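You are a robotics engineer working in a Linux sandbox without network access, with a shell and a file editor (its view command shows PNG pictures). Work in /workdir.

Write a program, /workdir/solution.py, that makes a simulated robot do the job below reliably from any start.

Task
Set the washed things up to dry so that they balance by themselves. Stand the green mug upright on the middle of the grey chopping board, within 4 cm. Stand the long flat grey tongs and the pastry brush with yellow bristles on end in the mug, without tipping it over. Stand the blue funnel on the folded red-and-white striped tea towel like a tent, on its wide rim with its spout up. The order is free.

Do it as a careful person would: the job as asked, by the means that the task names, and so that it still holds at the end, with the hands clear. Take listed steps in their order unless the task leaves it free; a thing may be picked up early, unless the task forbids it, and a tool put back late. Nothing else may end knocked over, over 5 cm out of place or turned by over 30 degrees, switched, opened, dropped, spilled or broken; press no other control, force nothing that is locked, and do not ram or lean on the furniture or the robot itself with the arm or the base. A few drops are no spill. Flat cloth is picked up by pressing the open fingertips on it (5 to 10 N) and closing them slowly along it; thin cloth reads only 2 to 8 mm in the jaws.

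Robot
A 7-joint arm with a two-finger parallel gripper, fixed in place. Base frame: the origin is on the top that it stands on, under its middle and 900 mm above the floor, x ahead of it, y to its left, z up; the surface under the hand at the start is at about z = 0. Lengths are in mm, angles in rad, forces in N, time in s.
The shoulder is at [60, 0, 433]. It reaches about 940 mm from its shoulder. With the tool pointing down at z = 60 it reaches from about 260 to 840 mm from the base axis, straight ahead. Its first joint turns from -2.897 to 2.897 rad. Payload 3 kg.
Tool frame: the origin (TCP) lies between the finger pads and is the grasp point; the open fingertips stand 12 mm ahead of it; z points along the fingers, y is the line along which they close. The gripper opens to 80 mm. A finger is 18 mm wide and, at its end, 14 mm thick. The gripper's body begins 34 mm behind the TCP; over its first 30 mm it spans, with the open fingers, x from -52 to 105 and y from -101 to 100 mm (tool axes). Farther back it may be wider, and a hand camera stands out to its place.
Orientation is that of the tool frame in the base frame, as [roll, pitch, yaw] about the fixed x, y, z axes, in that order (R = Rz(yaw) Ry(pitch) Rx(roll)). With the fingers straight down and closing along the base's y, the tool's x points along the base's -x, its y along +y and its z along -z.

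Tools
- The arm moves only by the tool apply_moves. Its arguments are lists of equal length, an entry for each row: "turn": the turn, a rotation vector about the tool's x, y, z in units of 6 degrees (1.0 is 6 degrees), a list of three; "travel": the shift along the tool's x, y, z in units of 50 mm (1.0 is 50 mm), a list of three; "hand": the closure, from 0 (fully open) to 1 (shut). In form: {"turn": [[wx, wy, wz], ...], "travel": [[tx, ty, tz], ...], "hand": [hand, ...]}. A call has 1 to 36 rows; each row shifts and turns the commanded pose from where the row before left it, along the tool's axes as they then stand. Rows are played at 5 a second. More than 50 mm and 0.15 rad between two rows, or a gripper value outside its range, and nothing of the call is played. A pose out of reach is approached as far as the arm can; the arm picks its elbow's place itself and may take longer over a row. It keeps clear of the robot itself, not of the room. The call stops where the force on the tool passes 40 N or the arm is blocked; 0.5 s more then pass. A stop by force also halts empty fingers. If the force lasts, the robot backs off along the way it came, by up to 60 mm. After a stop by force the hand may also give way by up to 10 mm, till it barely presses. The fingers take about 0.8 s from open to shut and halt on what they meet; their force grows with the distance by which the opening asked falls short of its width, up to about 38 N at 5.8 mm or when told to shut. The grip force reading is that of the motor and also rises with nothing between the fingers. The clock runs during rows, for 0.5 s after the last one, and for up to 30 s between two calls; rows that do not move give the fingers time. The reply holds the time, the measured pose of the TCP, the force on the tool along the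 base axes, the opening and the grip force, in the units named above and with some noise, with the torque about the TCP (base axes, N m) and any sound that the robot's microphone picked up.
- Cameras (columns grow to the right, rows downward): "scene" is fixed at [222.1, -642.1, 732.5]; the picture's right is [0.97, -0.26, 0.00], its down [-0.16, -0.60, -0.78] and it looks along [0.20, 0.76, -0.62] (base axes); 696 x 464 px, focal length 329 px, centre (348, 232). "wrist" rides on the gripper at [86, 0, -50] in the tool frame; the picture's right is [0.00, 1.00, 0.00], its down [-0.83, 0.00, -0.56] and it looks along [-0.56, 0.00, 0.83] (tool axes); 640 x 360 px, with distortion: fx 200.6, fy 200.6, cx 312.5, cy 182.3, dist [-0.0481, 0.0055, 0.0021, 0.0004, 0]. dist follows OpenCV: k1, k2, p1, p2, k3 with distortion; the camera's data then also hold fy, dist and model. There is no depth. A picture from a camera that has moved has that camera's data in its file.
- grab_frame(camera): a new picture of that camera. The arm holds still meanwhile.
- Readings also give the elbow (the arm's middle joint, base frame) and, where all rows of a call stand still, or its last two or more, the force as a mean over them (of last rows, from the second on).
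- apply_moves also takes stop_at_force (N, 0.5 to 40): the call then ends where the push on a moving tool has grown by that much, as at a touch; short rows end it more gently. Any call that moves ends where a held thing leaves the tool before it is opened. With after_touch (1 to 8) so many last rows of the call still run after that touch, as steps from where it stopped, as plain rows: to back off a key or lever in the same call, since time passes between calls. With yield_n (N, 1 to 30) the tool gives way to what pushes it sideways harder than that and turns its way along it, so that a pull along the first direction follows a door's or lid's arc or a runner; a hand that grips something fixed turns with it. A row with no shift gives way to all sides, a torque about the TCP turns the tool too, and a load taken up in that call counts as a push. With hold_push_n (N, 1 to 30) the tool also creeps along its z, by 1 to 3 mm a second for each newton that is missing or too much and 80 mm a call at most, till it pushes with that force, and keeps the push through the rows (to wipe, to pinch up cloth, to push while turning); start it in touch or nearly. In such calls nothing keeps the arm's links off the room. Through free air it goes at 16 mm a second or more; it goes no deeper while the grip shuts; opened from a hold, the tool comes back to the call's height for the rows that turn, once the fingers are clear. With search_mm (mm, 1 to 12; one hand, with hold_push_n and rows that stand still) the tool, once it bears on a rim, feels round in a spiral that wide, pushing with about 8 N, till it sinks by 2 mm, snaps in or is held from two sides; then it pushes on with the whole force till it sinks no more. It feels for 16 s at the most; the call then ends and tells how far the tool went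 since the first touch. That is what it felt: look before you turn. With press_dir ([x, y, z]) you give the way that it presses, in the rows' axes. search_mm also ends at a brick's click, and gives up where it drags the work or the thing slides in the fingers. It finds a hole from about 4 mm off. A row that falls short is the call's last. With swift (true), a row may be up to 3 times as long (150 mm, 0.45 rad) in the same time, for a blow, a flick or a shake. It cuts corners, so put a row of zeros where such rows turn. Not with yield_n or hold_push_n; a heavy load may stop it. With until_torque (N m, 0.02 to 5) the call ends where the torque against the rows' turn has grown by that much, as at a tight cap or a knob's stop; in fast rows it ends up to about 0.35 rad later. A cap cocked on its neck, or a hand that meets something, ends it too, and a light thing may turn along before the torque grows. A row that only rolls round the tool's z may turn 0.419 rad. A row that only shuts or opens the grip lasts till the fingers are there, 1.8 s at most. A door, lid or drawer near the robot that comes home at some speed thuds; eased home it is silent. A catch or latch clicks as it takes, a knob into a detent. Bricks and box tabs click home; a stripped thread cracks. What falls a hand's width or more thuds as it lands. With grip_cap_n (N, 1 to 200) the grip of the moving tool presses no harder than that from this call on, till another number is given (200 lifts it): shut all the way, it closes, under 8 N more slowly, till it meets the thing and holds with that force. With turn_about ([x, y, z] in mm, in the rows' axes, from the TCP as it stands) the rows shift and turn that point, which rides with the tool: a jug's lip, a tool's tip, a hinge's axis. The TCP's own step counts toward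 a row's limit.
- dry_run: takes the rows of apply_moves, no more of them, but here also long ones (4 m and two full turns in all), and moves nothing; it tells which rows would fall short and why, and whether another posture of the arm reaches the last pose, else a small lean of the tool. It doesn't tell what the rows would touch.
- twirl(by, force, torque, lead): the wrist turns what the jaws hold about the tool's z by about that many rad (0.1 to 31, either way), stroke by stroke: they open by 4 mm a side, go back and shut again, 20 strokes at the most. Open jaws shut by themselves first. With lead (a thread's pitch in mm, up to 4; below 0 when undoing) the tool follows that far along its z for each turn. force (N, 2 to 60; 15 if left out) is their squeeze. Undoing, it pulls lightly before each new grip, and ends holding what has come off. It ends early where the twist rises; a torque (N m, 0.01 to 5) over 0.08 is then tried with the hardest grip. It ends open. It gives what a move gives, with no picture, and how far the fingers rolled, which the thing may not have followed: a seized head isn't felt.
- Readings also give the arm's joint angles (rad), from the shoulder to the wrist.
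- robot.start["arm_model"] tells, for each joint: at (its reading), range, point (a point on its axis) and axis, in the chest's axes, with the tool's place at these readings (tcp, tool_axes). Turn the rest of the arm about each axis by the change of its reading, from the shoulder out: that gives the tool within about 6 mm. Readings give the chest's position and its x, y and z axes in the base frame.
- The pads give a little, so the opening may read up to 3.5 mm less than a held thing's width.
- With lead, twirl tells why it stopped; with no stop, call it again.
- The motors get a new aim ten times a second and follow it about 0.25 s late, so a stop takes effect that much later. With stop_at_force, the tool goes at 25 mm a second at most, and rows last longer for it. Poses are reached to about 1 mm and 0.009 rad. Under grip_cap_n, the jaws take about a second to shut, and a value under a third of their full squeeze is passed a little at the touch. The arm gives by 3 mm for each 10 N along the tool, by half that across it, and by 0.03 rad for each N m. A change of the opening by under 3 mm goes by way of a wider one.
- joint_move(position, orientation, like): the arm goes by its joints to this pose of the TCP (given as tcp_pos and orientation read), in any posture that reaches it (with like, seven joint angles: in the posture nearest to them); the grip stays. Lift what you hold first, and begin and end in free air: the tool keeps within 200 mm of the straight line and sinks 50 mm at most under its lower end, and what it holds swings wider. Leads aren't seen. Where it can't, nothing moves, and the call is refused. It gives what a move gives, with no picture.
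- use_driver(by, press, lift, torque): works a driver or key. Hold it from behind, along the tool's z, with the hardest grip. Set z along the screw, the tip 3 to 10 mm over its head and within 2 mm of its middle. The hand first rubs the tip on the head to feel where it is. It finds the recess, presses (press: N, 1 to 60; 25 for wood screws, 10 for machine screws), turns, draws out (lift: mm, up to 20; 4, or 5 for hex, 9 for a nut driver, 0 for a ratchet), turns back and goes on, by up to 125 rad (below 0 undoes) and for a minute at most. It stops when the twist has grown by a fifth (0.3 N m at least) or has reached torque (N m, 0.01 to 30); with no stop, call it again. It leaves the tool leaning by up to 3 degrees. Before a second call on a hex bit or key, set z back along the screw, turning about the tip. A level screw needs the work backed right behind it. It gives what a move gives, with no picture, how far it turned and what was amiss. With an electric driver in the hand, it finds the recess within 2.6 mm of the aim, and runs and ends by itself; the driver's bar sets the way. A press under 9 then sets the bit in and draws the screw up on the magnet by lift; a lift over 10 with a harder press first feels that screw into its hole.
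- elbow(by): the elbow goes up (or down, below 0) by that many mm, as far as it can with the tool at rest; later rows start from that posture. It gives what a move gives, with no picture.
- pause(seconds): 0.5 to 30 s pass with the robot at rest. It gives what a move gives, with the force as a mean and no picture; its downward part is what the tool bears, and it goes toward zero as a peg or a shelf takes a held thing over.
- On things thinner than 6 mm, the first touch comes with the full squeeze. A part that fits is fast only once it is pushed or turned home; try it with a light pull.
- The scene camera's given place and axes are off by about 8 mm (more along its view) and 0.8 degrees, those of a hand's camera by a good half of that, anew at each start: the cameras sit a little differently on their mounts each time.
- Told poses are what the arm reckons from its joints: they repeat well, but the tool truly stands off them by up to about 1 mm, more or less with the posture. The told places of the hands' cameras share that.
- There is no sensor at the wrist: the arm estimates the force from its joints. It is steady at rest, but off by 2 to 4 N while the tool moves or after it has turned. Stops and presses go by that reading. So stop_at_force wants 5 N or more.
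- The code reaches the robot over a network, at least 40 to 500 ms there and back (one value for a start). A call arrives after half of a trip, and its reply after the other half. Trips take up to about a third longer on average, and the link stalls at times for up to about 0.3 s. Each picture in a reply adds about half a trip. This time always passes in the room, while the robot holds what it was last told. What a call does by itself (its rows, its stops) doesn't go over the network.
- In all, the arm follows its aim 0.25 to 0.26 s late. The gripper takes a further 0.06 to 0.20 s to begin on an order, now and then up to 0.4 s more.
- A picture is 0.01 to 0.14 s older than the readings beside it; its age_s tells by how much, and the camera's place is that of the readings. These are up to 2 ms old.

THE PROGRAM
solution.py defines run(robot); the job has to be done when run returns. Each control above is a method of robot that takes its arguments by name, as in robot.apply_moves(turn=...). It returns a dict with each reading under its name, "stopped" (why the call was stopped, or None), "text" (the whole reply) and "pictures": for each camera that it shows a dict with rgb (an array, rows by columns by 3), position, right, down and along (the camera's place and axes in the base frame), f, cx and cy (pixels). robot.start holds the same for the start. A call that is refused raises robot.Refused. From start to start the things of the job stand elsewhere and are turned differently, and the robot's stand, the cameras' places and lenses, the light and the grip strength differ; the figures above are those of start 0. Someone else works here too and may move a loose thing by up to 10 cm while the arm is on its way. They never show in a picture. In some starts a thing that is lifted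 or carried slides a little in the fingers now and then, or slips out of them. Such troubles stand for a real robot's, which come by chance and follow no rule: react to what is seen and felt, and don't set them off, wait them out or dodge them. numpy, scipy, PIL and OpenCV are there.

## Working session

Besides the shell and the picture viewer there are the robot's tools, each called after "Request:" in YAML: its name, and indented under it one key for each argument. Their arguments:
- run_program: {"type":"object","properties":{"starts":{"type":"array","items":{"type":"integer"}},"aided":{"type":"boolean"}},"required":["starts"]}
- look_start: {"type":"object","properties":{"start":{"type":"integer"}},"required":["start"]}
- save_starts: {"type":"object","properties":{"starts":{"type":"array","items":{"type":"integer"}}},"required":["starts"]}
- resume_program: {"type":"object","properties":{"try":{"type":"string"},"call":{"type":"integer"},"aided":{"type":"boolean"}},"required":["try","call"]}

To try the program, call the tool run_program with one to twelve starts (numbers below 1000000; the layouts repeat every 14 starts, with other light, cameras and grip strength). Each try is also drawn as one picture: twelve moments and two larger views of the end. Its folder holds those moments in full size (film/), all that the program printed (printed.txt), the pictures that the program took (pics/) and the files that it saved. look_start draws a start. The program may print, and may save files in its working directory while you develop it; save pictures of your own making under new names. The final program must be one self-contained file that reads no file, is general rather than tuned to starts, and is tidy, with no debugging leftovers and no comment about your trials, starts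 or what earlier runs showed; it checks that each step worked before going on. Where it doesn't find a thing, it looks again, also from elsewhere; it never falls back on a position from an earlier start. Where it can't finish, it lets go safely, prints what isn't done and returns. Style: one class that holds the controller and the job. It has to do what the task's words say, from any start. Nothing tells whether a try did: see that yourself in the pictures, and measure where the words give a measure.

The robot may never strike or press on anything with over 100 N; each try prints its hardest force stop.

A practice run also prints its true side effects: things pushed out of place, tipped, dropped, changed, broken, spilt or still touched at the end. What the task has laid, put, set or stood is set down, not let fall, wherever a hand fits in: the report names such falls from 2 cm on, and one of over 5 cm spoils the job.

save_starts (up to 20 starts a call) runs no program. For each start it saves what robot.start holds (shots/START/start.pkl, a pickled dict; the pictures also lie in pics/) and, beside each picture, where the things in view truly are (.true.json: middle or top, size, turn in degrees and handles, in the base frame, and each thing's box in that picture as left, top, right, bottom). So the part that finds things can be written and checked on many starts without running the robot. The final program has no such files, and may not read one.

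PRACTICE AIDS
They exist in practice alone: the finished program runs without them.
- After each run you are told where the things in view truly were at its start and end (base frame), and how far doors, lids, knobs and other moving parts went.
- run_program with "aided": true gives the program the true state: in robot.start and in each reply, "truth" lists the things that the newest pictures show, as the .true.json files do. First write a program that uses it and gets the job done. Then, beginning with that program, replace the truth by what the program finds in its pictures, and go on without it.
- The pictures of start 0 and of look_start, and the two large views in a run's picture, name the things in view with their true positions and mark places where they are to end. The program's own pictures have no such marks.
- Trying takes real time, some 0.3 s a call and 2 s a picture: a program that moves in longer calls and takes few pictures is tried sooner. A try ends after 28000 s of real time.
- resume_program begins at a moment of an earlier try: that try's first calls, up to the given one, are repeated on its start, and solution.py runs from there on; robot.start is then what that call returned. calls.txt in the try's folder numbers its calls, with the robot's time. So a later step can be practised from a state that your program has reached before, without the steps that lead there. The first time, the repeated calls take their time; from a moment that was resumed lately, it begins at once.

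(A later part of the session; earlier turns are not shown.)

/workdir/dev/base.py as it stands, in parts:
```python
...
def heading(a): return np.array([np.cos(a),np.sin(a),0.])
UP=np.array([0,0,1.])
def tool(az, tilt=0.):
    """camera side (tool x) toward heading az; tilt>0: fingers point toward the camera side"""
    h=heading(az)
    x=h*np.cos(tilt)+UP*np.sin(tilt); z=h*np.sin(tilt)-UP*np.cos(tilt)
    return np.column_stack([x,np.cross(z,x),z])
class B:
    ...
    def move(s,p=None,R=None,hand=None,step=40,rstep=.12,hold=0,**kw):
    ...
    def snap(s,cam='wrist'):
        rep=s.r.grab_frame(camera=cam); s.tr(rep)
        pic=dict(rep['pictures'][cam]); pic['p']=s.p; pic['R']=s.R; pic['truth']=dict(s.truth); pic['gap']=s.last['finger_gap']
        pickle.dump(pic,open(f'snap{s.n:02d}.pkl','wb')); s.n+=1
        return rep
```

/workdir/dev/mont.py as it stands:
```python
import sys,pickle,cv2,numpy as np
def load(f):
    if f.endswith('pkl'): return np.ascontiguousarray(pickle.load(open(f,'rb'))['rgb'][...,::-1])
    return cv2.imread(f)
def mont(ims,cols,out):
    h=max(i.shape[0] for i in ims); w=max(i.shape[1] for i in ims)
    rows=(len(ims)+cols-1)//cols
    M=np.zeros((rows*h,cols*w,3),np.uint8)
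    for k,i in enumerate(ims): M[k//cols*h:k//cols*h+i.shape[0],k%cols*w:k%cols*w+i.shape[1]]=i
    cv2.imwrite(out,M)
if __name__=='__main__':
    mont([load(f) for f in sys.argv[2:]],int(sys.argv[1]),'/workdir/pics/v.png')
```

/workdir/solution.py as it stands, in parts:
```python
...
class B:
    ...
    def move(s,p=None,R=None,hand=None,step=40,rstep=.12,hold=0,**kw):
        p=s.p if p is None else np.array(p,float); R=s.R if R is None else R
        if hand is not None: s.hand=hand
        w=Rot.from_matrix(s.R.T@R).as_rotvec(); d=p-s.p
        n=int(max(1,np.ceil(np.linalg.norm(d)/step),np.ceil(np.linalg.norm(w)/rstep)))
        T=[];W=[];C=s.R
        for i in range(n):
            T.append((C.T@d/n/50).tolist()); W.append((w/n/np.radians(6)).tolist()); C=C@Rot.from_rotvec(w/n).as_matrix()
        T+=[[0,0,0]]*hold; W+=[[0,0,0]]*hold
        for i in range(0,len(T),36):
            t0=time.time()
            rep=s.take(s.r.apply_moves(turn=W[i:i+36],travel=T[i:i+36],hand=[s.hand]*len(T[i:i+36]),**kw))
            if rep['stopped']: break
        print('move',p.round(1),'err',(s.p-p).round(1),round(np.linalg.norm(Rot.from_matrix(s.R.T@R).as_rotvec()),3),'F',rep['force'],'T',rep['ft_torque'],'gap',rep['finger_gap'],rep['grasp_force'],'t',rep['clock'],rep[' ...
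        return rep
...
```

View /workdir/pics/v.png

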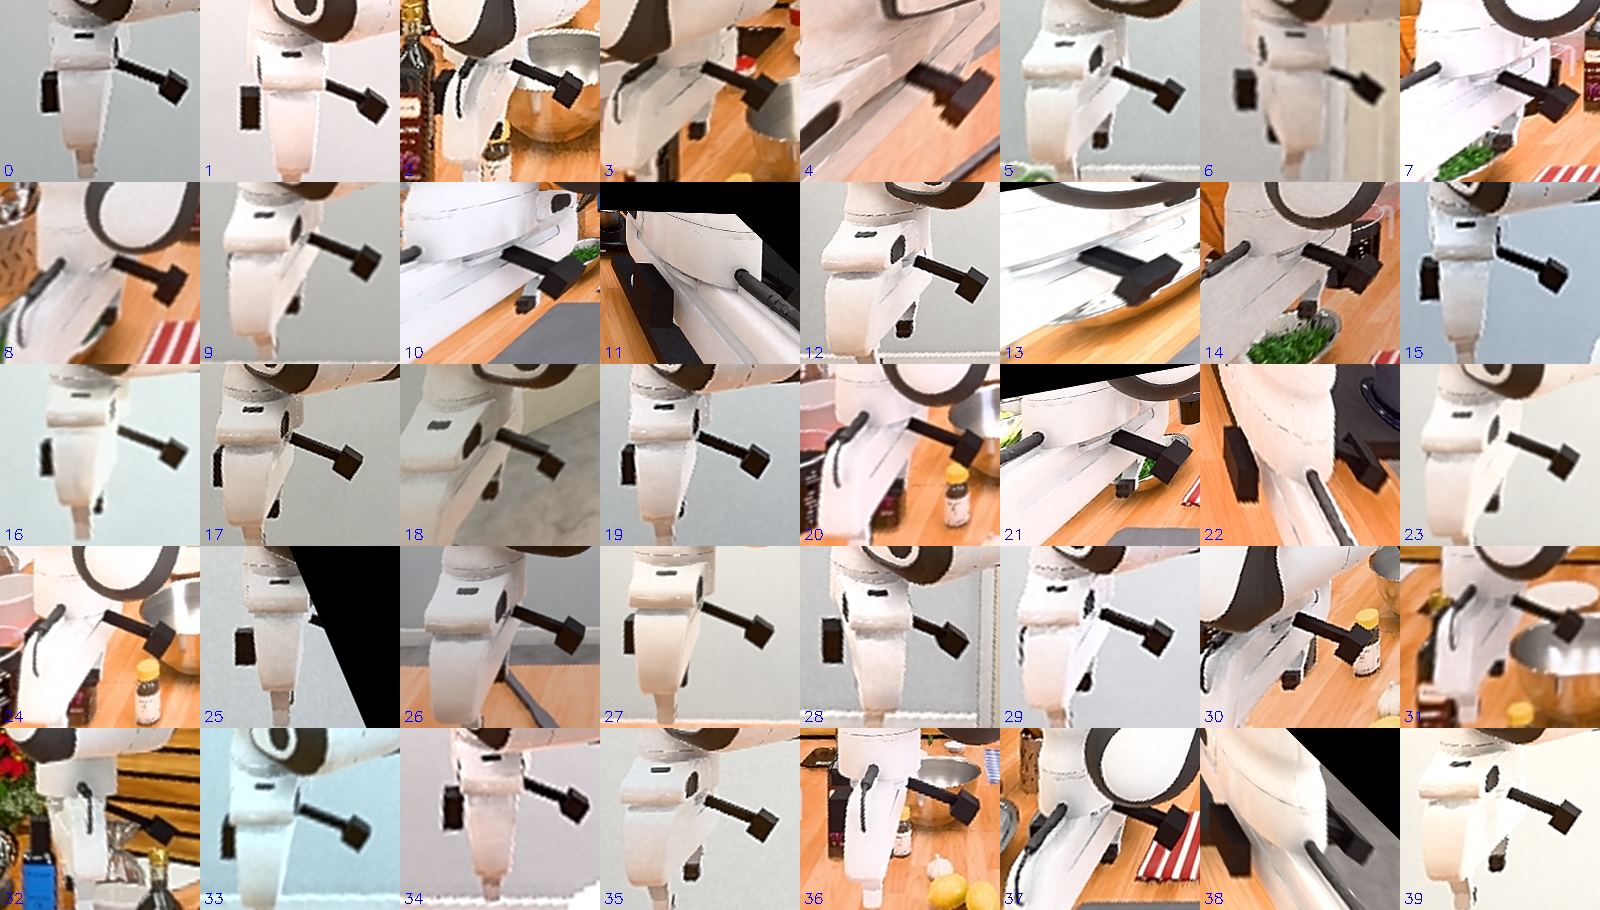

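```bash
cd /workdir; cat > dev/cam.py <<'EOF'
import numpy as np,cv2,pickle,json
def proj(c,P):
    d=np.asarray(P,float)-c['position']; z=np.maximum(d@c['along'],1e-3)
    x=d@c['right']/z; y=d@c['down']/z
    if 'dist' in c:
        k1,k2,p1,p2,k3=c['dist']; r=x*x+y*y; g=1+k1*r+k2*r*r
        x,y=x*g+2*p1*x*y+p2*(r+2*x*x),y*g+p1*(r+2*y*y)+2*p2*x*y
    return np.stack([x*c['f']+c['cx'],y*c['f']+c['cy']],-1)
def rect(c,o,ex,ey,xs,ys):
    X,Y=np.meshgrid(xs,ys); P=np.array(o)+X[...,None]*np.array(ex)+Y[...,None]*np.array(ey)
    return cv2.remap(np.ascontiguousarray(c['rgb'][...,::-1]),proj(c,P).astype(np.float32),None,cv2.INTER_CUBIC)
def grid(im,xs,ys,step):
    for i,x in enumerate(xs):
        if abs(x/step-round(x/step))<1e-6: im[::4,i]=(255,255,0) if abs(x)>1e-6 else (0,0,0)
    for i,x in enumerate(ys):
        if abs(x/step-round(x/step))<1e-6: im[i,::4]=(255,255,0) if abs(x)>1e-6 else (0,0,0)
    return im
EOF
python3 - <<'EOF'
import sys
sys.path.insert(0,'dev')
from mont import *; from cam import *
xs=np.arange(-260,260,1.); out=[]
for z in (100,):
  for sg in (1,-1):
    a=[]
    for s in range(40):
        c=pickle.load(open(f'shots/{s}/start.pkl','rb'))['pictures']['scene']
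        if c['position'][1]*sg>0: a.append(rect(c,[0,0,z],[1,0,0],[0,-1,0],xs,xs).astype(float))
    a=np.array(a); a[a.sum(-1)==0]=np.nan
    out.append(grid(np.nan_to_num(np.nanmedian(a,0)).astype(np.uint8),xs,xs,50))
c=pickle.load(open('runs/002_start3/snap10.pkl','rb')); t=c['truth']['funnel']; a=np.radians(t['yaw'])
o=np.array([t['centre'][0]-10*np.cos(a),t['centre'][1]-10*np.sin(a),0]); d=o-c['position']; e=np.array([d[1],-d[0],0]); e/=np.linalg.norm(e); print(d)
x=np.arange(-80,80,1/3); y=np.arange(-140,30,1/3)
out.append(grid(rect(c,o,e,[0,0,-1],x,y),x,y,10))
mont(out,3,'pics/v.png')
out=[]
for f,n,z in [('01','grey tongs',14),('05','yellow pastry brush',7)]:
    c=pickle.load(open(f'runs/002_start3/snap{f}.pkl','rb')); t=c['truth'][n]; a=np.radians(t['yaw'])
    x=np.arange(-170,170,.25); y=np.arange(-30,30,.25)
    out.append(grid(rect(c,t['centre'][:2]+[z],[np.cos(a),np.sin(a),0],[np.sin(a),-np.cos(a),0],x,y),x,y,10))
mont(out,1,'pics/w.png')
a=cv2.imread('pics/v.png'); b=cv2.imread('pics/w.png'); b=np.pad(b,((0,0),(0,a.shape[1]-b.shape[1]),(0,0)))
cv2.imwrite('pics/v.png',np.vstack([a,b]))
EOF
```

```text
[  11.30528437 -214.12947593 -230.5       ]
```

View /workdir/pics/v.png

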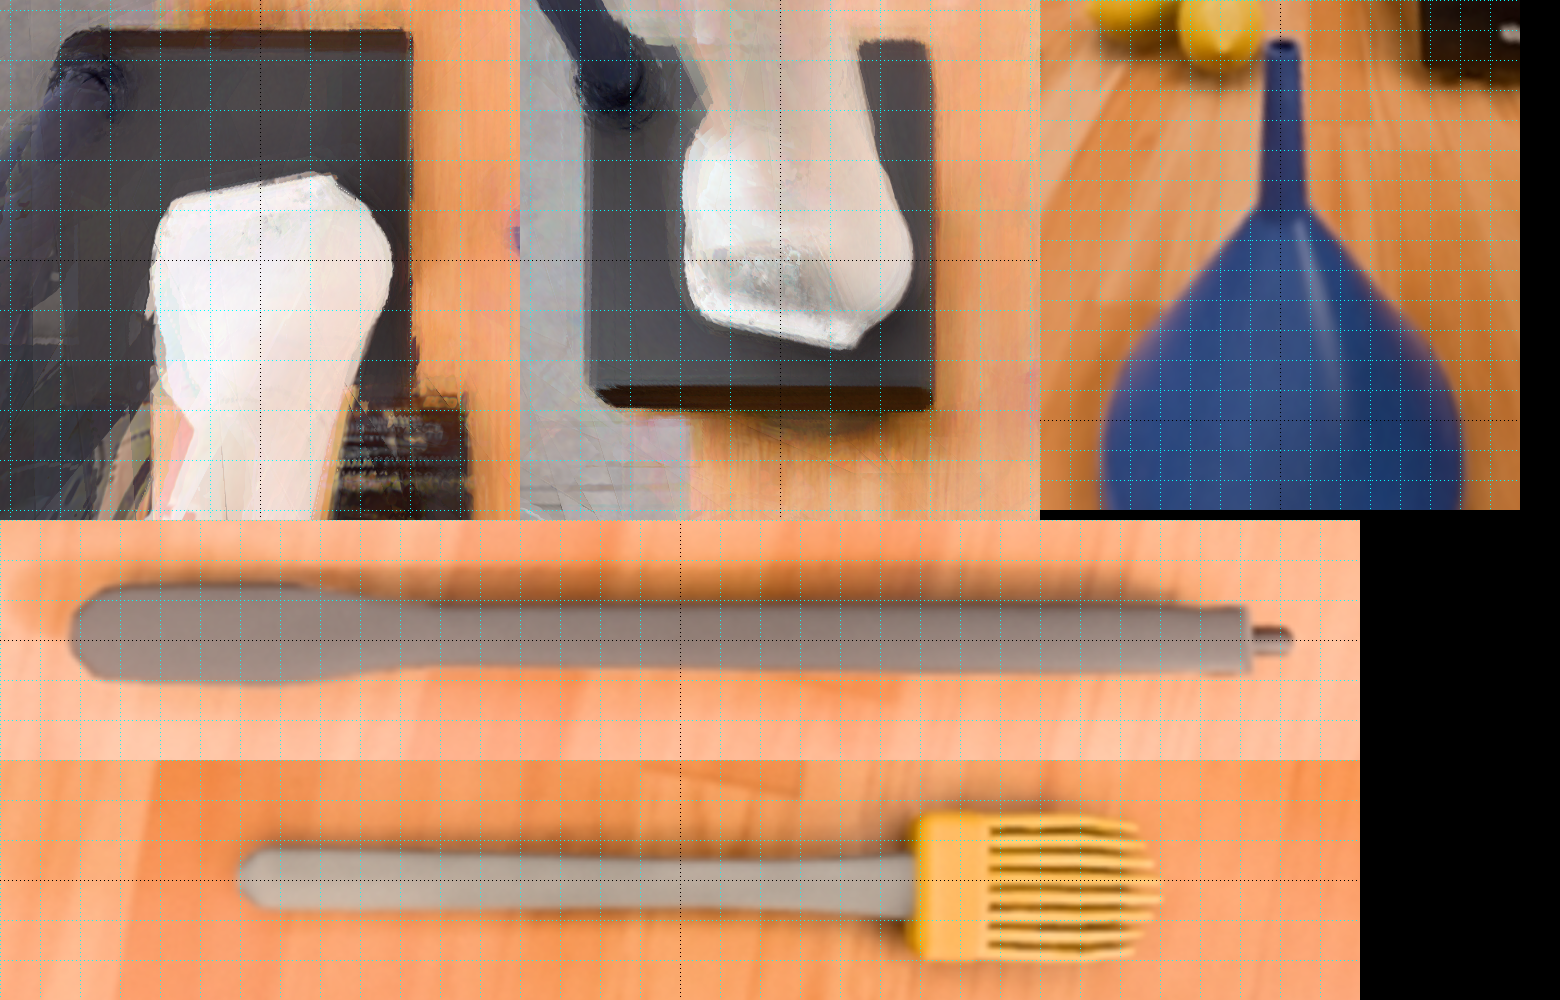

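```bash
cd /workdir; cat dev/base.py > solution.py; cat >> solution.py <<'EOF'
def run(robot):
    b=B(robot); T=b.truth
    def show(*names):
        b.snap(); b.snap('scene')
        for n in names: print('   TRUTH',{k:v for k,v in T.get(n,{}).items() if k not in('box','moves','shut_open')})
    # mug
    m=np.array([673,262,0.]); B_=np.array([570,40,8.])
    R=tool(np.pi); g=np.array([0,-37,73.])
    b.move(m+g+[0,0,110],R,hand=.5); b.move(m+g,R,step=20); b.move(hand=1,hold=2)
    b.move(m+g+[0,0,45],R,step=10,hold=3); show('mug')
    b.move(B_+g+[0,0,37],R,step=25); b.move(B_+g+[0,0,8],R,step=10); b.move(B_+g+[0,0,-6],R,step=2,stop_at_force=6)
    b.move(hand=.55,hold=2); b.move(b.p+[0,0,130],R); show('mug')
    def rod(name,c,yaw,half,s,phi,lean_az,theta,off):
        ax=heading(yaw); e=-ax; az=yaw+np.pi; R=tool(az,phi)
        h=12*np.cos(phi)+9*np.sin(phi); p=c+ax*s+UP*h
        b.move([p[0],p[1],max(230,b.p[2])],tool(-np.pi/2)); b.move(p+UP*150,R,hand=.5); b.move(p+UP*8,R,step=20)
        b.move(p-UP*6,R,step=2,stop_at_force=6); print('touch',b.p,h)
        b.move(b.p+UP*.8,R); b.move(hand=1,hold=2); p0=b.p.copy(); R0=b.R.copy(); show(name)
        foot=R0.T@(c+e*half+UP*5-p0)
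        b.move(b.p+UP*30,R,step=8); b.move(b.p+UP*150,R,step=25,hold=3); show(name,'sprung leg of the tongs')
        R1=tool(lean_az+np.pi,phi-(np.pi/2-theta))
        top=B_+off+UP*115; end=B_+off+UP*10-heading(lean_az)*44*np.tan(theta)
        b.move([b.p[0]+50,b.p[1],380],tool(-.8,-.3),step=25,rstep=.08)
        q=top-R1@foot
        b.move([q[0],q[1],380],R1,step=25,rstep=.08); b.move(q,R1,step=20); show(name,'sprung leg of the tongs')
        b.move(end+UP*10-R1@foot,R1,step=5,stop_at_force=6); b.move(end-UP*2-R1@foot,R1,step=2,stop_at_force=5,hold=2); show(name,'mug')
        gap=b.last['finger_gap']
        b.move(hand=1-(gap+6)/80,hold=3); show(name,'mug'); b.move(hand=.5,hold=2)
        b.move(b.p-R1[:,2]*40,R1,step=10); b.move(b.p-R1[:,2]*30+UP*170,R1,step=25); show(name,'mug','sprung leg of the tongs')
    rod('grey tongs',np.array([431,429,0.]),np.radians(-167),152,15,.5,np.pi*.9,np.radians(24),np.zeros(3))
    rod('yellow pastry brush',np.array([356,282,0.]),np.radians(-170),111,38,.45,np.pi*.3,np.radians(18),-heading(np.pi*.9)*14)
    f=np.array([298,-26,0.])-10*heading(np.radians(62)); R=tool(-np.pi/2); g=UP*105
    b.move([400,0,380],R); b.move(f+g+UP*60,R,hand=.5); b.move(f+g,R,step=15); b.move(hand=1,hold=2); show('funnel')
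    b.move(f+g+UP*50,R,step=12); t=np.array([550,-180,17.]); b.move(t+g+UP*33,R,step=25); show('funnel'); b.move(t+g+UP*6,R,step=12); b.move(t+g-UP*10,R,step=2,stop_at_force=5)
    b.move(hand=.5,hold=2); b.move(b.p+UP*100,R); show('funnel')
EOF
```

```text
(no output)
```

Request:
run_program:
  starts: [3]
  aided: true

```text
start 3: the program ran to its end; ended at 126 s after 87 calls; force stops 0; side effects: none; picture: runs/004_start3/film.png
truly, at the start (base frame, mm): mug middle [673.0, 280.0, 48.0], turned 89.0 degrees; grey chopping board top [570.0, 40.0, 8.0], turned -180.0 degrees; grey tongs middle [431.0, 429.0, 7.0], turned -167.0 degrees; mug top [673.0, 262.0, 7.0], turned 89.0 degrees; yellow pastry brush middle [356.0, 282.0, 5.0], turned -170.0 degrees; funnel middle [298.0, -26.0, 63.0], turned 62.0 degrees; folded tea towel middle [550.0, -180.0, 8.0], turned 180.0 degrees; lemon middle [410.0, -303.0, 28.0]; lemon middle [349.0, -270.0, 28.0]; lid middle [650.0, -500.0, 282.0], turned -180.0 degrees; garlic bulb middle [430.0, -400.0, 26.0], turned -180.0 degrees; lid middle [520.0, -500.0, 95.0], turned 180.0 degrees; balsamic bottle middle [650.0, -500.0, 144.0], turned -180.0 degrees; spice jar middle [520.0, -500.0, 50.0], turned 180.0 degrees; steel bowl of chopped herbs middle [769.0, -190.0, 35.0], turned 180.0 degrees; grey chopping board middle [570.0, 40.0, 4.0], turned -180.0 degrees
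truly, at the end (base frame, mm): mug middle [571.0, 56.0, 56.0], turned 88.0 degrees; grey tongs middle [446.0, 440.0, 11.0], turned 143.0 degrees; mug top [570.0, 38.0, 15.0], turned 88.0 degrees; yellow pastry brush middle [356.0, 282.0, 5.0], turned -170.0 degrees; funnel middle [556.0, -171.0, 79.0], turned 62.0 degrees; folded tea towel middle [550.0, -180.0, 8.0], turned 180.0 degrees; lemon middle [410.0, -303.0, 28.0]; steel bowl of chopped herbs middle [769.0, -190.0, 35.0], turned 180.0 degrees; lemon middle [349.0, -270.0, 28.0]; grey chopping board middle [570.0, 40.0, 4.0], turned 180.0 degrees; garlic bulb middle [430.0, -400.0, 26.0], turned -180.0 degrees; balsamic bottle middle [650.0, -500.0, 144.0], turned -180.0 degrees; spice jar middle [520.0, -500.0, 50.0], turned 180.0 degrees; steel tablespoon middle [959.0, -341.0, 106.0], turned 144.0 degrees
truly, parts that move: sprung leg of the tongs turns from 0 (shut) to 9 (open) degrees: -0 at the start, -0 to 6.8 on the way, 6.8 at the end; head of the pepper mill turns from 0 (shut) to 360 (open) degrees: 0 at the start, 0 to 0 on the way, 0 at the end
, 'handles': [[572.0, 110.0, 63.0]]}
   TRUTH {'name': 'sprung leg of the tongs', 'centre': [434.0, 421.0, 11.0], 'axis': [0.01, -0.01, -1.0], 'pivot': [337.0, 522.0, 9.0], 'now': 6.8}
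move [400.   0. 380.] err [-0.5 -0.3 -0.8] 0.002 F [2.3, -0.1, -0.9] T [0.09, 0.15, -0.13] gap 40.0 0.2 t 108.6 None q [-0.48 -0.66  0.48  2.77  0.35  1.   -1.85] real 2.5
move [293.3 -34.8 165. ] err [23.6  5.9 40.1] 0.004 F [1.5, 0.5, -2.0] T [0.11, 0.12, 0.03] gap 40.0 0.0 t 110.8 None q [-1.11 -1.24  1.58  3.03  1.55  1.24 -2.57] real 2.6
move [293.3 -34.8 105. ] err [-0.   0.7 -0.3] 0.005 F [1.8, 0.5, -0.7] T [0.14, 0.26, -0.15] gap 40.0 0.1 t 112.8 None q [-1.31 -1.21  2.08  2.97  2.02  1.13 -2.72] real 2.0
move [293.3 -34.1 104.7] err [0.  0.1 0.1] 0.01 F [1.7, 0.4, -0.9] T [0.12, 0.23, -0.19] gap 16.4 27.1 t 114.4 None q [-1.31 -1.21  2.08  2.96  2.    1.13 -2.71] real 2.4
   TRUTH {'name': 'funnel', 'centre': [298.0, -26.0, 63.0], 'size': [135.0, 115.0, 125.0], 'yaw': 62.0, 'tilt': 0, 'foot_top_z': [0.0, 125.0]}
move [293.3 -34.8 155. ] err [-0.2 -0.1 -0.2] 0.004 F [2.0, -0.9, -1.6] T [0.28, 0.23, -0.27] gap 16.4 27.2 t 116.5 None q [-1.31 -0.76  1.78  3.03  1.67  0.74 -2.73] real 2.4
move [ 550. -180.  155.] err [-1.3 -1.5  0.2] 0.005 F [1.4, 0.6, -2.1] T [0.07, 0.18, -0.1] gap 16.4 27.1 t 119.5 None q [-2.28 -1.07  1.96  2.19  1.33  0.99 -2.74] real 4.3
   TRUTH {'name': 'funnel', 'centre': [554.0, -173.0, 113.0], 'size': [135.0, 115.0, 125.0], 'yaw': 62.0, 'tilt': 1, 'foot_top_z': [50.0, 176.0]}
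move [ 550. -180.  128.] err [ 0.1  0.  -0.1] 0.011 F [2.3, 0.1, -1.6] T [0.16, 0.28, -0.09] gap 16.4 26.8 t 121.1 None q [-2.31 -1.12  2.01  2.17  1.4   0.96 -2.74] real 2.2
move [ 550. -180.  112.] err [0.8 0.9 9.4] 0.003 F [0.5, 0.6, 0.0] T [0.16, 0.04, -0.06] gap 16.4 27.1 t 122.9 stopped in row 6: the force on the tool changed by as much as was asked; the commanded pose now lies on the row's line, as far along as the tool got q [-2.32 -1.13  2.03  2.16  1.41  0.96 -2.75] real 2.8
move [ 550.8 -179.1  121.4] err [0.  0.1 0. ] 0.0 F [0.3, 0.5, -0.4] T [0.15, 0.05, -0.06] gap 40.4 0.1 t 124.4 None q [-2.32 -1.13  2.03  2.16  1.41  0.96 -2.75] real 1.5
move [ 550.8 -179.   221.4] err [-0.3  0.   0.1] 0.004 F [-1.3, 0.0, -0.2] T [0.04, -0.27, -0.14] gap 40.4 0.1 t 125.6 None q [-2.19 -1.    1.8   2.22  1.2   1.07 -2.68] real 1.0
   TRUTH {'name': 'funnel', 'centre': [556.0, -171.0, 79.0], 'size': [135.0, 115.0, 125.0], 'yaw': 62.0, 'tilt': 0, 'foot_top_z': [17.0, 142.0]}
```

```bash
cd /workdir; sed -e 's/ q \[.*//; s/stopped in row \([0-9]*\): \(.\{30\}\).*/STOP \1 \2/; s/.0,/,/g; s/ T \[[^]]*\]//' runs/004_start3/printed.txt | sed -n '3,28p;42,52p' | cut -c1-220; grep -o 'stopped in.*q \[' runs/004_start3/printed.txt | sort | uniq | cut -c1-250 | grep -v 'as much as'
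```

```text
move [673.4 223.9  73.1] err [-0.1  0.4  0.4] 0.008 F [0.8, 1.4, 1.7] gap 5.9 27.1 t 7.0 None
move [673. 225. 118.] err [0.6 0.6 0. ] 0.009 F [0.3, 0.2, -2.3] gap 5.9 27.0 t 9.2 None
   TRUTH {'name': 'mug', 'centre': [674, 279, 90.0], 'size': [116, 78, 95.0], 'yaw': 88, 'tilt': 2, 'foot_top_z': [41, 140.0], 'handles': [[676, 333, 97.0]]}
move [570.   3. 118.] err [ 0.5 -0.7 -0.1] 0.003 F [0.6, 0.3, -2.4] gap 5.9 27.4 t 12.2 None
move [570.   3.  89.] err [0.3 0.1 0. ] 0.003 F [1.5, -0.2, -3.0] gap 5.9 26.9 t 13.5 None
move [570.   3.  75.] err [ 0.5 -0.3  7.2] 0.011 F [0.1, 0.2, -1.2] gap 5.9 26.9 t 15.4 STOP 7 the force on the tool changed 
move [570.5   2.7  82.2] err [ 0.   0.  -0.1] 0.0 F [0.3, 0, 0.7] gap 35.9 0.0 t 16.9 None
move [570.5   2.7 212.1] err [-0.5  1.7  0.7] 0.008 F [-0.9, -1.1, -0.4] gap 35.9 0.1 t 18.3 None
   TRUTH {'name': 'mug', 'centre': [571, 56, 56.0], 'size': [116, 78, 95.0], 'yaw': 88, 'tilt':, 'foot_top_z': [8, 103.0], 'handles': [[572, 110, 63.0]]}
move [416.4 425.6 230. ] err [-0.1 -0.  -2. ] 0.008 F [0.1, -2.3, -3.8] gap 35.9 0.1 t 22.1 None
move [416.4 425.6 164.8] err [-0.6 -0.6 -0.2] 0.006 F [0, -1.4, -5.7] gap 39.9 0.1 t 26.0 None
move [416.4 425.6  22.8] err [-0.1  0.6  0.5] 0.004 F [-0.5, -2, -4.2] gap 39.9 0.0 t 28.5 None
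move [416.4 425.6   8.8] err [-0.2  1.   6.1] 0.007 F [0.3, 0.1, 0.6] gap 39.9 0.0 t 30.6 STOP 8 the force on the tool changed 
touch [416.2 426.6  14.9] 14.845820590122301
move [416.2 426.6  15.7] err [ 0.4 -1.1  0.2] 0.008 F [0.4, 0, 0.0] gap 39.9 0.0 t 31.5 None
move [416.6 425.5  15.9] err [-0.2  0.3  0.5] 0.001 F [0.1, -0.8, 2.4] gap 16.4 26.5 t 33.1 None
   TRUTH {'name': 'grey tongs', 'centre': [431, 430, 7.0], 'size': [304, 26, 14.0], 'yaw': -167, 'tilt': 2, 'foot_top_z': [-2, 15.0]}
move [416.4 425.8  46.4] err [-0.4  0.4 -0.5] 0.005 F [0.6, -0.1, -0.8] gap 16.4 26.7 t 34.9 None
move [416.  426.2 195.9] err [ 0.5 -1.2 -0.4] 0.006 F [1.3, -0.1, -1.0] gap 16.2 27.3 t 37.4 None
   TRUTH {'name': 'grey tongs', 'centre': [430, 429, 186.0], 'size': [304, 26, 14.0], 'yaw': -167, 'tilt': 2, 'foot_top_z': [176, 195.0]}
   TRUTH {'name': 'sprung leg of the tongs', 'centre': [434, 429, 192.0], 'axis': [0.22, -0.98, -0.02], 'pivot': [298, 399, 189.0], 'now': -0.0}
move [466.5 425.  380. ] err [-0.4 -0.6  0.5] 0.011 F [0.7, -0.9, 1.5] gap 0.0 20.7 t 42.0 STOP 16 the held thing left the tool; 
move [516.7  57.8 380. ] err [-0.5 -0.5  0.4] 0.004 F [1.7, -1.9, 2.4] gap 0.0 21.4 t 45.7 None
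move [516.7  57.8 280.6] err [-0.4  0.9 -0.4] 0.002 F [2.4, -2.4, 3.5] gap 0.0 21.2 t 47.3 None
   TRUTH {'name': 'grey tongs', 'centre': [446, 440, 11.0], 'size': [304, 26, 14.0], 'yaw': 143, 'tilt': , 'foot_top_z': [-5, 27.0]}
   TRUTH {'name': 'sprung leg of the tongs', 'centre': [434, 421, 11.0], 'axis': [0.01, -0.01, -1.0], 'pivot': [337, 522, 9.0], 'now': 6.8}
move [318.6 275.4 399.9] err [ 0.5 -0.2 -0.7] 0.004 F [0.2, 1.6, -0.8] gap 40.0 0.1 t 66.1 None
move [318.6 275.4 164.7] err [-1.7 -0.3  0.1] 0.01 F [-1.1, 1.8, -3.6] gap 40.0 0.1 t 69.8 None
move [318.6 275.4  22.7] err [ 0.  -0.3 42.2] 0.009 F [-0.4, 3.2, -4.3] gap 40.0 0.1 t 71.6 None
move [318.6 275.4   8.7] err [ 0.2 -0.3 52.5] 0.008 F [-0.1, -1.1, 0.3] gap 40.0 0.1 t 73.0 None
touch [318.8 275.1  61.2] 14.720055035233194
move [318.8 275.1  62. ] err [ 0.2 -0.1  1.8] 0.013 F [-0.1, -1.2, 0.9] gap 40.0 0.1 t 74.0 None
move [319.  275.   63.8] err [0.  0.1 0. ] 0.0 F [-0.3, -0.8, 1.2] gap 0.0 20.9 t 75.8 None
   TRUTH {'name': 'yellow pastry brush', 'centre': [356, 282, 5.0], 'size': [222, 36, 12.0], 'yaw': -170, 'tilt': 1, 'foot_top_z': [-3, 13.0]}
move [319.  275.1  93.8] err [ 0.  -0.5 -2.3] 0.01 F [0.6, -1.4, 0.7] gap 0.0 21.4 t 77.6 None
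move [319.  274.6 241.5] err [-0.7 -0.3 -0.2] 0.007 F [0, -0.8, 0.5] gap 0.0 21.1 t 80.1 None
   TRUTH {'name': 'yellow pastry brush', 'centre': [356, 282, 5.0], 'size': [222, 36, 12.0], 'yaw': -170, 'tilt': 1, 'foot_top_z': [-3, 13.0]}
stopped in row 16: the held thing left the tool; the commanded pose is now the measured one q [
```

View /workdir/runs/004_start3/film.png

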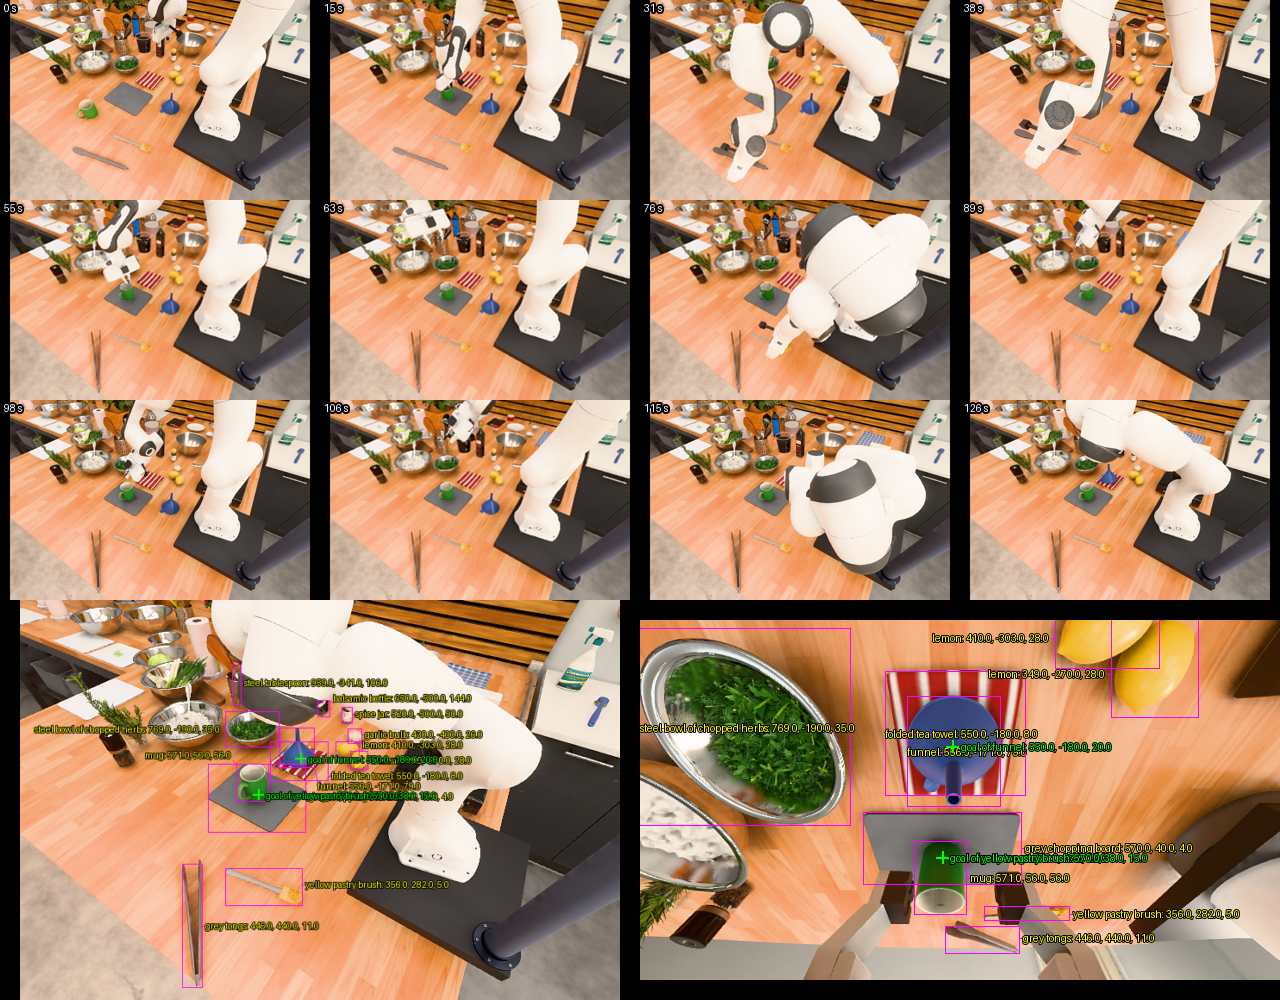

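```bash
cd /workdir; python3 dev/mont.py 2 runs/004_start3/snap{00,04,06,22}.pkl; cat runs/004_start3/calls.txt | sed -n 18,28p; sed -n '42,45p' runs/004_start3/printed.txt | grep -o 'q \[.*'
```

```text
18 31.5 s apply_moves
19 33.1 s apply_moves
20 33.2 s grab_frame
21 33.4 s grab_frame
22 34.9 s apply_moves
23 37.4 s apply_moves
24 37.5 s grab_frame
25 37.7 s grab_frame
26 42.0 s apply_moves
27 45.7 s apply_moves
28 47.3 s apply_moves
q [-0.22 -0.85  0.95  2.6   0.71  1.22 -1.33] real 3.3
q [-1.22 -0.44  2.28  2.92  0.1  -0.34 -2.27] real 3.7
q [-1.54 -0.82  2.63  2.75  0.06 -0.57 -2.09] real 2.7
q [-1.47 -0.87  2.55  2.74 -0.07 -0.58 -1.94] real 1.3
```

View /workdir/pics/v.png

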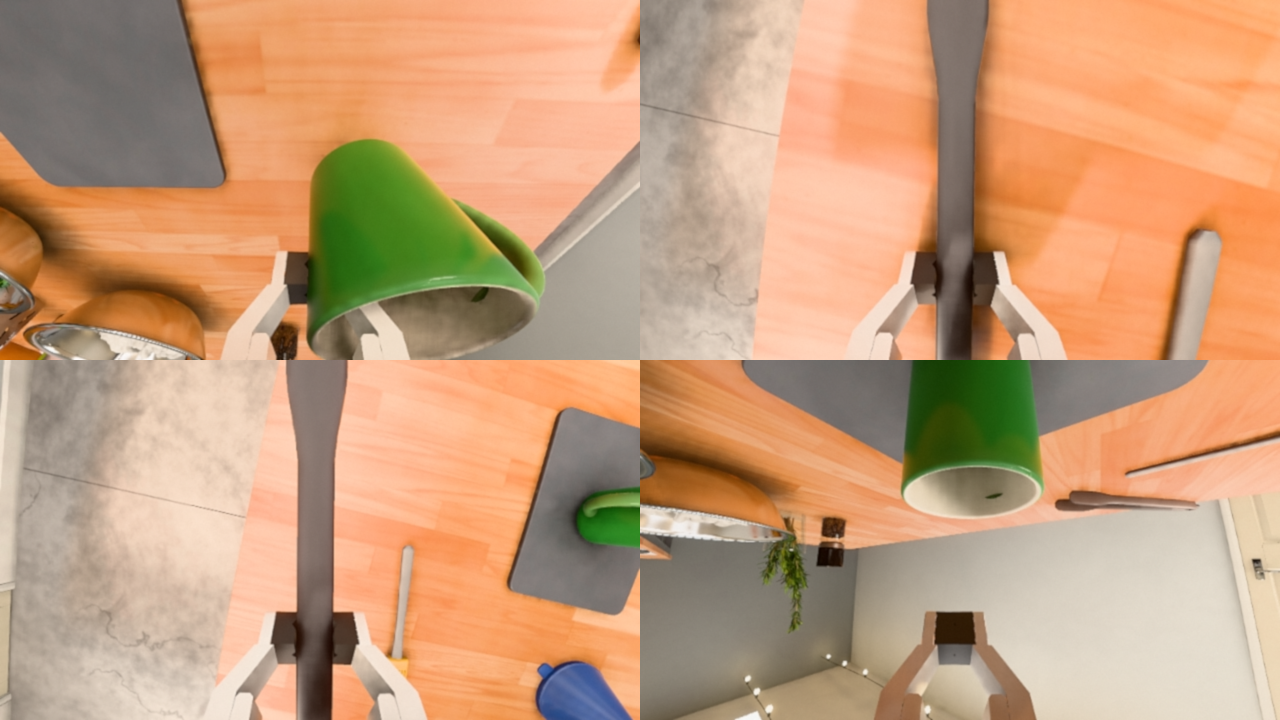

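```bash
cd /workdir; python3 - <<'EOF'
s=open('solution.py').read()
i=s.index("    rod('yellow pastry brush'")
s=s[:i]
s=s.replace("        print('move',p.round(1)","        if rep['stopped'] or hold: print('  move',p.round(),'err',(s.p-p).round(1),'gap',rep['finger_gap'],rep['grasp_force'],'t',rep['clock'],(rep['stopped'] or '')[:40])\n        if 0: print('move',p.round(1)")
s=s.replace("print('   TRUTH',{k:v for k,v in T.get(n,{}).items() if k not in('box','moves','shut_open')})","print('   T',*[v for k,v in T.get(n,{}).items() if k not in('box','moves','shut_open','size','handles')])")
s+="    print('\\n'*3000)\n"
open('solution.py','w').write(s)
EOF
```

```text
(no output)
```

Request:
run_program:
  starts: [17,31,45]
  aided: true

```text
start 17: the program ran to its end; ended at 64 s after 42 calls; force stops 1, the hardest at 40 N; side effects: none; picture: runs/005_start17/film.png
truly, at the start (base frame, mm): mug middle [673.0, 280.0, 48.0], turned 89.0 degrees; grey chopping board top [570.0, 40.0, 8.0], turned 180.0 degrees; grey tongs middle [431.0, 429.0, 7.0], turned -167.0 degrees; mug top [673.0, 262.0, 7.0], turned 89.0 degrees; yellow pastry brush middle [356.0, 282.0, 5.0], turned -170.0 degrees; funnel middle [298.0, -26.0, 63.0], turned 62.0 degrees; folded tea towel middle [550.0, -180.0, 8.0], turned 180.0 degrees; sprung leg of the tongs middle [434.0, 429.0, 13.0], turned to -0.0 degrees (shut 0.0, open 9.0); grey chopping board middle [570.0, 40.0, 4.0], turned 180.0 degrees
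truly, at the end (base frame, mm): mug middle [691.0, 231.0, 48.0], turned 86.0 degrees; grey chopping board top [570.0, 40.0, 8.0], turned 180.0 degrees; grey tongs middle [439.0, 76.0, 15.0], turned 159.0 degrees; mug top [690.0, 213.0, 7.0], turned 86.0 degrees; yellow pastry brush middle [356.0, 282.0, 5.0], turned -170.0 degrees; funnel middle [298.0, -26.0, 63.0], turned 62.0 degrees; folded tea towel middle [550.0, -180.0, 8.0], turned 180.0 degrees; grey chopping board middle [570.0, 40.0, 4.0], turned 180.0 degrees; sprung leg of the tongs middle [442.0, 75.0, 21.0], turned to -0.0 degrees (shut 0.0, open 9.0)
truly, parts that move: sprung leg of the tongs turns from 0 (shut) to 9 (open) degrees: -0 at the start, -0 to 0.1 on the way, -0 at the end; head of the pepper mill turns from 0 (shut) to 360 (open) degrees: 0 at the start, 0 to 0 on the way, 0 at the end

start 31: the program ran to its end; ended at 72 s after 42 calls; force stops 0; side effects: none; picture: runs/005_start31/film.png
truly, at the start (base frame, mm): mug middle [673.0, 280.0, 48.0], turned 89.0 degrees; grey chopping board top [570.0, 40.0, 8.0], turned 180.0 degrees; grey tongs middle [431.0, 429.0, 7.0], turned -167.0 degrees; mug top [673.0, 262.0, 7.0], turned 89.0 degrees; yellow pastry brush middle [356.0, 282.0, 5.0], turned -170.0 degrees; funnel middle [298.0, -26.0, 63.0], turned 62.0 degrees; folded tea towel middle [550.0, -180.0, 8.0], turned 180.0 degrees; lemon middle [410.0, -303.0, 28.0]; lemon middle [349.0, -271.0, 28.0]; grey chopping board middle [570.0, 40.0, 4.0], turned 180.0 degrees; garlic bulb middle [430.0, -400.0, 26.0], turned 180.0 degrees; lid middle [650.0, -500.0, 282.0], turned 180.0 degrees; steel bowl of chopped herbs middle [769.0, -191.0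, 35.0], turned 180.0 degrees; lid middle [520.0, -500.0, 95.0], turned 180.0 degrees
truly, at the end (base frame, mm): mug middle [570.0, 56.0, 56.0], turned 90.0 degrees; grey tongs middle [428.0, 434.0, 7.0], turned -167.0 degrees; yellow pastry brush middle [356.0, 282.0, 5.0], turned -170.0 degrees; funnel middle [298.0, -26.0, 63.0], turned 62.0 degrees; folded tea towel middle [550.0, -180.0, 8.0], turned 180.0 degrees; grey chopping board middle [570.0, 40.0, 4.0], turned 180.0 degrees
truly, parts that move: sprung leg of the tongs turns from 0 (shut) to 9 (open) degrees: -0 at the start, -0 to -0 on the way, -0 at the end; head of the pepper mill turns from 0 (shut) to 360 (open) degrees: 0 at the start, 0 to 0 on the way, 0 at the end; second drawer slides from 0 (shut) to 495 (open) mm: 0 at the start, 0 to 0 on the way, 0 at the end

start 45: the program ran to its end; ended at 63 s after 42 calls; force stops 0; side effects: none; picture: runs/005_start45/film.png
truly, at the start (base frame, mm): mug middle [673.0, 280.0, 48.0], turned 89.0 degrees; grey chopping board top [570.0, 40.0, 8.0], turned 180.0 degrees; grey tongs middle [431.0, 429.0, 7.0], turned -167.0 degrees; mug top [673.0, 262.0, 7.0], turned 89.0 degrees; yellow pastry brush middle [356.0, 282.0, 5.0], turned -170.0 degrees; funnel middle [298.0, -26.0, 63.0], turned 62.0 degrees; folded tea towel middle [550.0, -180.0, 8.0], turned 180.0 degrees; lemon middle [410.0, -303.0, 28.0]; lemon middle [349.0, -271.0, 28.0]; grey chopping board middle [570.0, 40.0, 4.0], turned 180.0 degrees; garlic bulb middle [430.0, -400.0, 26.0], turned 180.0 degrees; steel bowl of chopped herbs middle [769.0, -191.0, 35.0], turned 180.0 degrees; lid middle [650.0, -500.0, 282.0], turned 180.0 degrees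; lid middle [520.0, -500.0, 95.0], turned 180.0 degrees; spice jar middle [520.0, -500.0, 50.0], turned 180.0 degrees; balsamic bottle middle [650.0, -500.0, 144.0], turned 180.0 degrees
truly, at the end (base frame, mm): mug middle [735.0, 230.0, 48.0], turned 93.0 degrees; grey chopping board top [570.0, 40.0, 8.0], turned 180.0 degrees; grey tongs middle [455.0, 80.0, 15.0], turned 161.0 degrees; yellow pastry brush middle [356.0, 282.0, 5.0], turned -170.0 degrees; funnel middle [298.0, -26.0, 63.0], turned 62.0 degrees; folded tea towel middle [550.0, -180.0, 8.0], turned 180.0 degrees; grey chopping board middle [570.0, 40.0, 4.0], turned 180.0 degrees; sprung leg of the tongs middle [458.0, 79.0, 21.0], turned to -0.0 degrees (shut 0.0, open 9.0)
truly, parts that move: sprung leg of the tongs turns from 0 (shut) to 9 (open) degrees: -0 at the start, -0 to 0.1 on the way, -0 at the end; head of the pepper mill turns from 0 (shut) to 360 (open) degrees: 0 at the start, 0 to 0 on the way, 0 at the end; second drawer slides from 0 (shut) to 495 (open) mm: 0 at the start, 0 to 0 on the way, 0 at the end
```

```bash
cd /workdir; for s in 17 31 45; do echo == $s; grep . runs/005_start$s/printed.txt | sed 's/\.0,/,/g' | grep -v -e 'T mug' | head -19 | cut -c1-130; done
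```

```text
== 17
  move [673. 225.  73.] err [ 0.2  1.1 34.7] gap 40.0 0.0 t 4.0 stopped in row 6: the force on the tool 
  move [673. 226. 108.] err [0.4 0.5 0. ] gap 0.0 31.9 t 5.8 
  move [673. 225. 118.] err [ 0.2 -0.2 -0.8] gap 0.0 31.7 t 7.5 
  move [569.   3.  75.] err [0. 0. 0.] gap 35.9 0.0 t 16.0 
  move [416. 426.   9.] err [0.6 0.6 6.4] gap 40.0 0.0 t 29.9 stopped in row 7: the force on the tool 
touch [417.  426.2  15.2] 14.845820590122301
  move [417. 426.  16.] err [-0.1  0.   0.3] gap 16.1 40.9 t 32.7 
   T grey tongs [431, 429, 7.0] -167.0 2 [-2, 15.0]
  move [416. 426. 196.] err [ 1.  -0.2 -0.5] gap 16.1 41.0 t 37.5 
   T grey tongs [431, 428, 186.0] -168.0 2 [177, 195.0]
   T sprung leg of the tongs [434, 429, 192.0] [0.21, -0.98, 0.03] [298, 399, 189.0] 0.0
   T grey tongs [514, 60, 263.0] 161.0 67 [120, 405.0]
   T sprung leg of the tongs [521, 57, 262.0] [-0.29, -0.96, 0.02] [464, 77, 388.0] 0.1
  move [535.  52. 173.] err [-0.3 -0.1 -0.3] gap 16.1 40.7 t 55.0 
   T grey tongs [532, 53, 155.0] 162.0 67 [12, 297.0]
  move [535.  52. 173.] err [0. 0. 0.] gap 22.1 0.1 t 57.4 
   T grey tongs [439, 76, 15.0] 159.0 9 [5, 24.0]
  move [535.  52. 173.] err [0.1 0.  0. ] gap 40.3 0.0 t 59.5 
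   T grey tongs [439, 76, 15.0] 159.0 9 [5, 24.0]
== 31
  move [672. 226.  73.] err [0.3 0.2 0.4] gap 5.9 23.9 t 8.6 
  move [673. 225. 118.] err [-0.3 -0.4 -0.6] gap 5.9 23.8 t 11.0 
  move [570.   3.  75.] err [-0.4  0.5  6.7] gap 5.9 24.4 t 18.3 stopped in row 7: the force on the tool 
  move [570.   4.  82.] err [ 0.  -0.2 -0.1] gap 36.0 0.0 t 20.1 
  move [416. 426.   9.] err [0.1 0.5 6.4] gap 39.9 0.0 t 34.8 stopped in row 7: the force on the tool 
touch [416.5 426.1  15.2] 14.845820590122301
  move [416. 426.  16.] err [ 0.2 -0.1  1. ] gap 16.4 24.2 t 37.4 
   T grey tongs [431, 429, 7.0] -167.0 1 [-1, 15.0]
  move [416. 426. 196.] err [ 0.5  0.2 -0.2] gap 0.0 18.8 t 42.8 stopped in row 9: the held thing left th
   T grey tongs [428, 434, 7.0] -167.0 6 [-2, 16.0]
   T sprung leg of the tongs [432, 434, 13.0] [0.22, -0.97, -0.1] [296, 403, 9.0] -0.0
   T grey tongs [428, 434, 7.0] -167.0 6 [-2, 16.0]
   T sprung leg of the tongs [432, 434, 13.0] [0.22, -0.97, -0.1] [296, 403, 9.0] -0.0
  move [535.  52. 173.] err [ 0.3  0.2 -0.5] gap 0.0 18.5 t 61.2 
   T grey tongs [428, 434, 7.0] -167.0 6 [-2, 16.0]
  move [536.  53. 173.] err [0. 0. 0.] gap 5.9 0.1 t 64.0 
   T grey tongs [428, 434, 7.0] -167.0 6 [-2, 16.0]
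  move [536.  53. 173.] err [ 0.  -0.1  0. ] gap 39.9 0.1 t 66.8 
   T grey tongs [428, 434, 7.0] -167.0 6 [-2, 16.0]
== 45
  move [674. 225.  74.] err [-0.4 -0.1 -0.3] gap 0.0 19.0 t 6.3 
  move [673. 225. 118.] err [ 0.  -0.6 -0.7] gap 0.0 19.1 t 8.6 
  move [570.   4.  75.] err [ 0.9 -0.7  0.2] gap 36.0 0.1 t 16.9 
  move [416. 426.   9.] err [0.4 0.4 6.6] gap 40.0 0.1 t 30.4 stopped in row 6: the force on the tool 
touch [416.8 426.   15.4] 14.845820590122301
  move [417. 426.  16.] err [-0.1  0.   0.3] gap 16.5 23.8 t 32.9 
   T grey tongs [431, 430, 7.0] -167.0 2 [-2, 15.0]
  move [416. 426. 196.] err [-0.6 -0.4  0.2] gap 16.3 24.4 t 37.5 
   T grey tongs [430, 430, 186.0] -167.0 2 [178, 195.0]
   T sprung leg of the tongs [433, 430, 192.0] [0.22, -0.97, -0.03] [297, 399, 189.0] 0.0
   T grey tongs [515, 60, 262.0] 164.0 67 [119, 404.0]
   T sprung leg of the tongs [521, 58, 261.0] [-0.32, -0.95, -0.02] [464, 75, 387.0] 0.1
  move [535.  52. 173.] err [-0.  -0.2  0.4] gap 16.3 24.3 t 54.7 
   T grey tongs [532, 54, 155.0] 162.0 67 [13, 297.0]
  move [535.  52. 173.] err [ 0.  -0.1  0. ] gap 22.4 0.1 t 56.9 
   T grey tongs [455, 80, 15.0] 161.0 9 [6, 24.0]
  move [535.  52. 173.] err [0. 0. 0.] gap 40.5 0.1 t 59.0 
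   T grey tongs [455, 80, 15.0] 161.0 9 [6, 24.0]
   T sprung leg of the tongs [458, 79, 21.0] [-0.32, -0.93, 0.15] [326, 124, 16.0] -0.0
```

```bash
cd /workdir; python3 - <<'EOF'
import sys
sys.path.insert(0,'dev')
from mont import *; from cam import *
out=[]
for f in ['005_start17/snap15','005_start45/snap15','004_start3/snap15','005_start17/snap09','005_start45/snap11','005_start45/snap14']:
    c=pickle.load(open(f'runs/{f}.pkl','rb')); u=proj(c,c['truth']['grey tongs']['centre'])
    im=cv2.getRectSubPix(np.ascontiguousarray(c['rgb'][...,::-1]),(200,160),tuple(map(float,u)))
    out.append(cv2.resize(im,None,fx=2,fy=2,interpolation=cv2.INTER_CUBIC))
mont(out,3,'pics/v.png')
EOF
```

```text
(no output)
```

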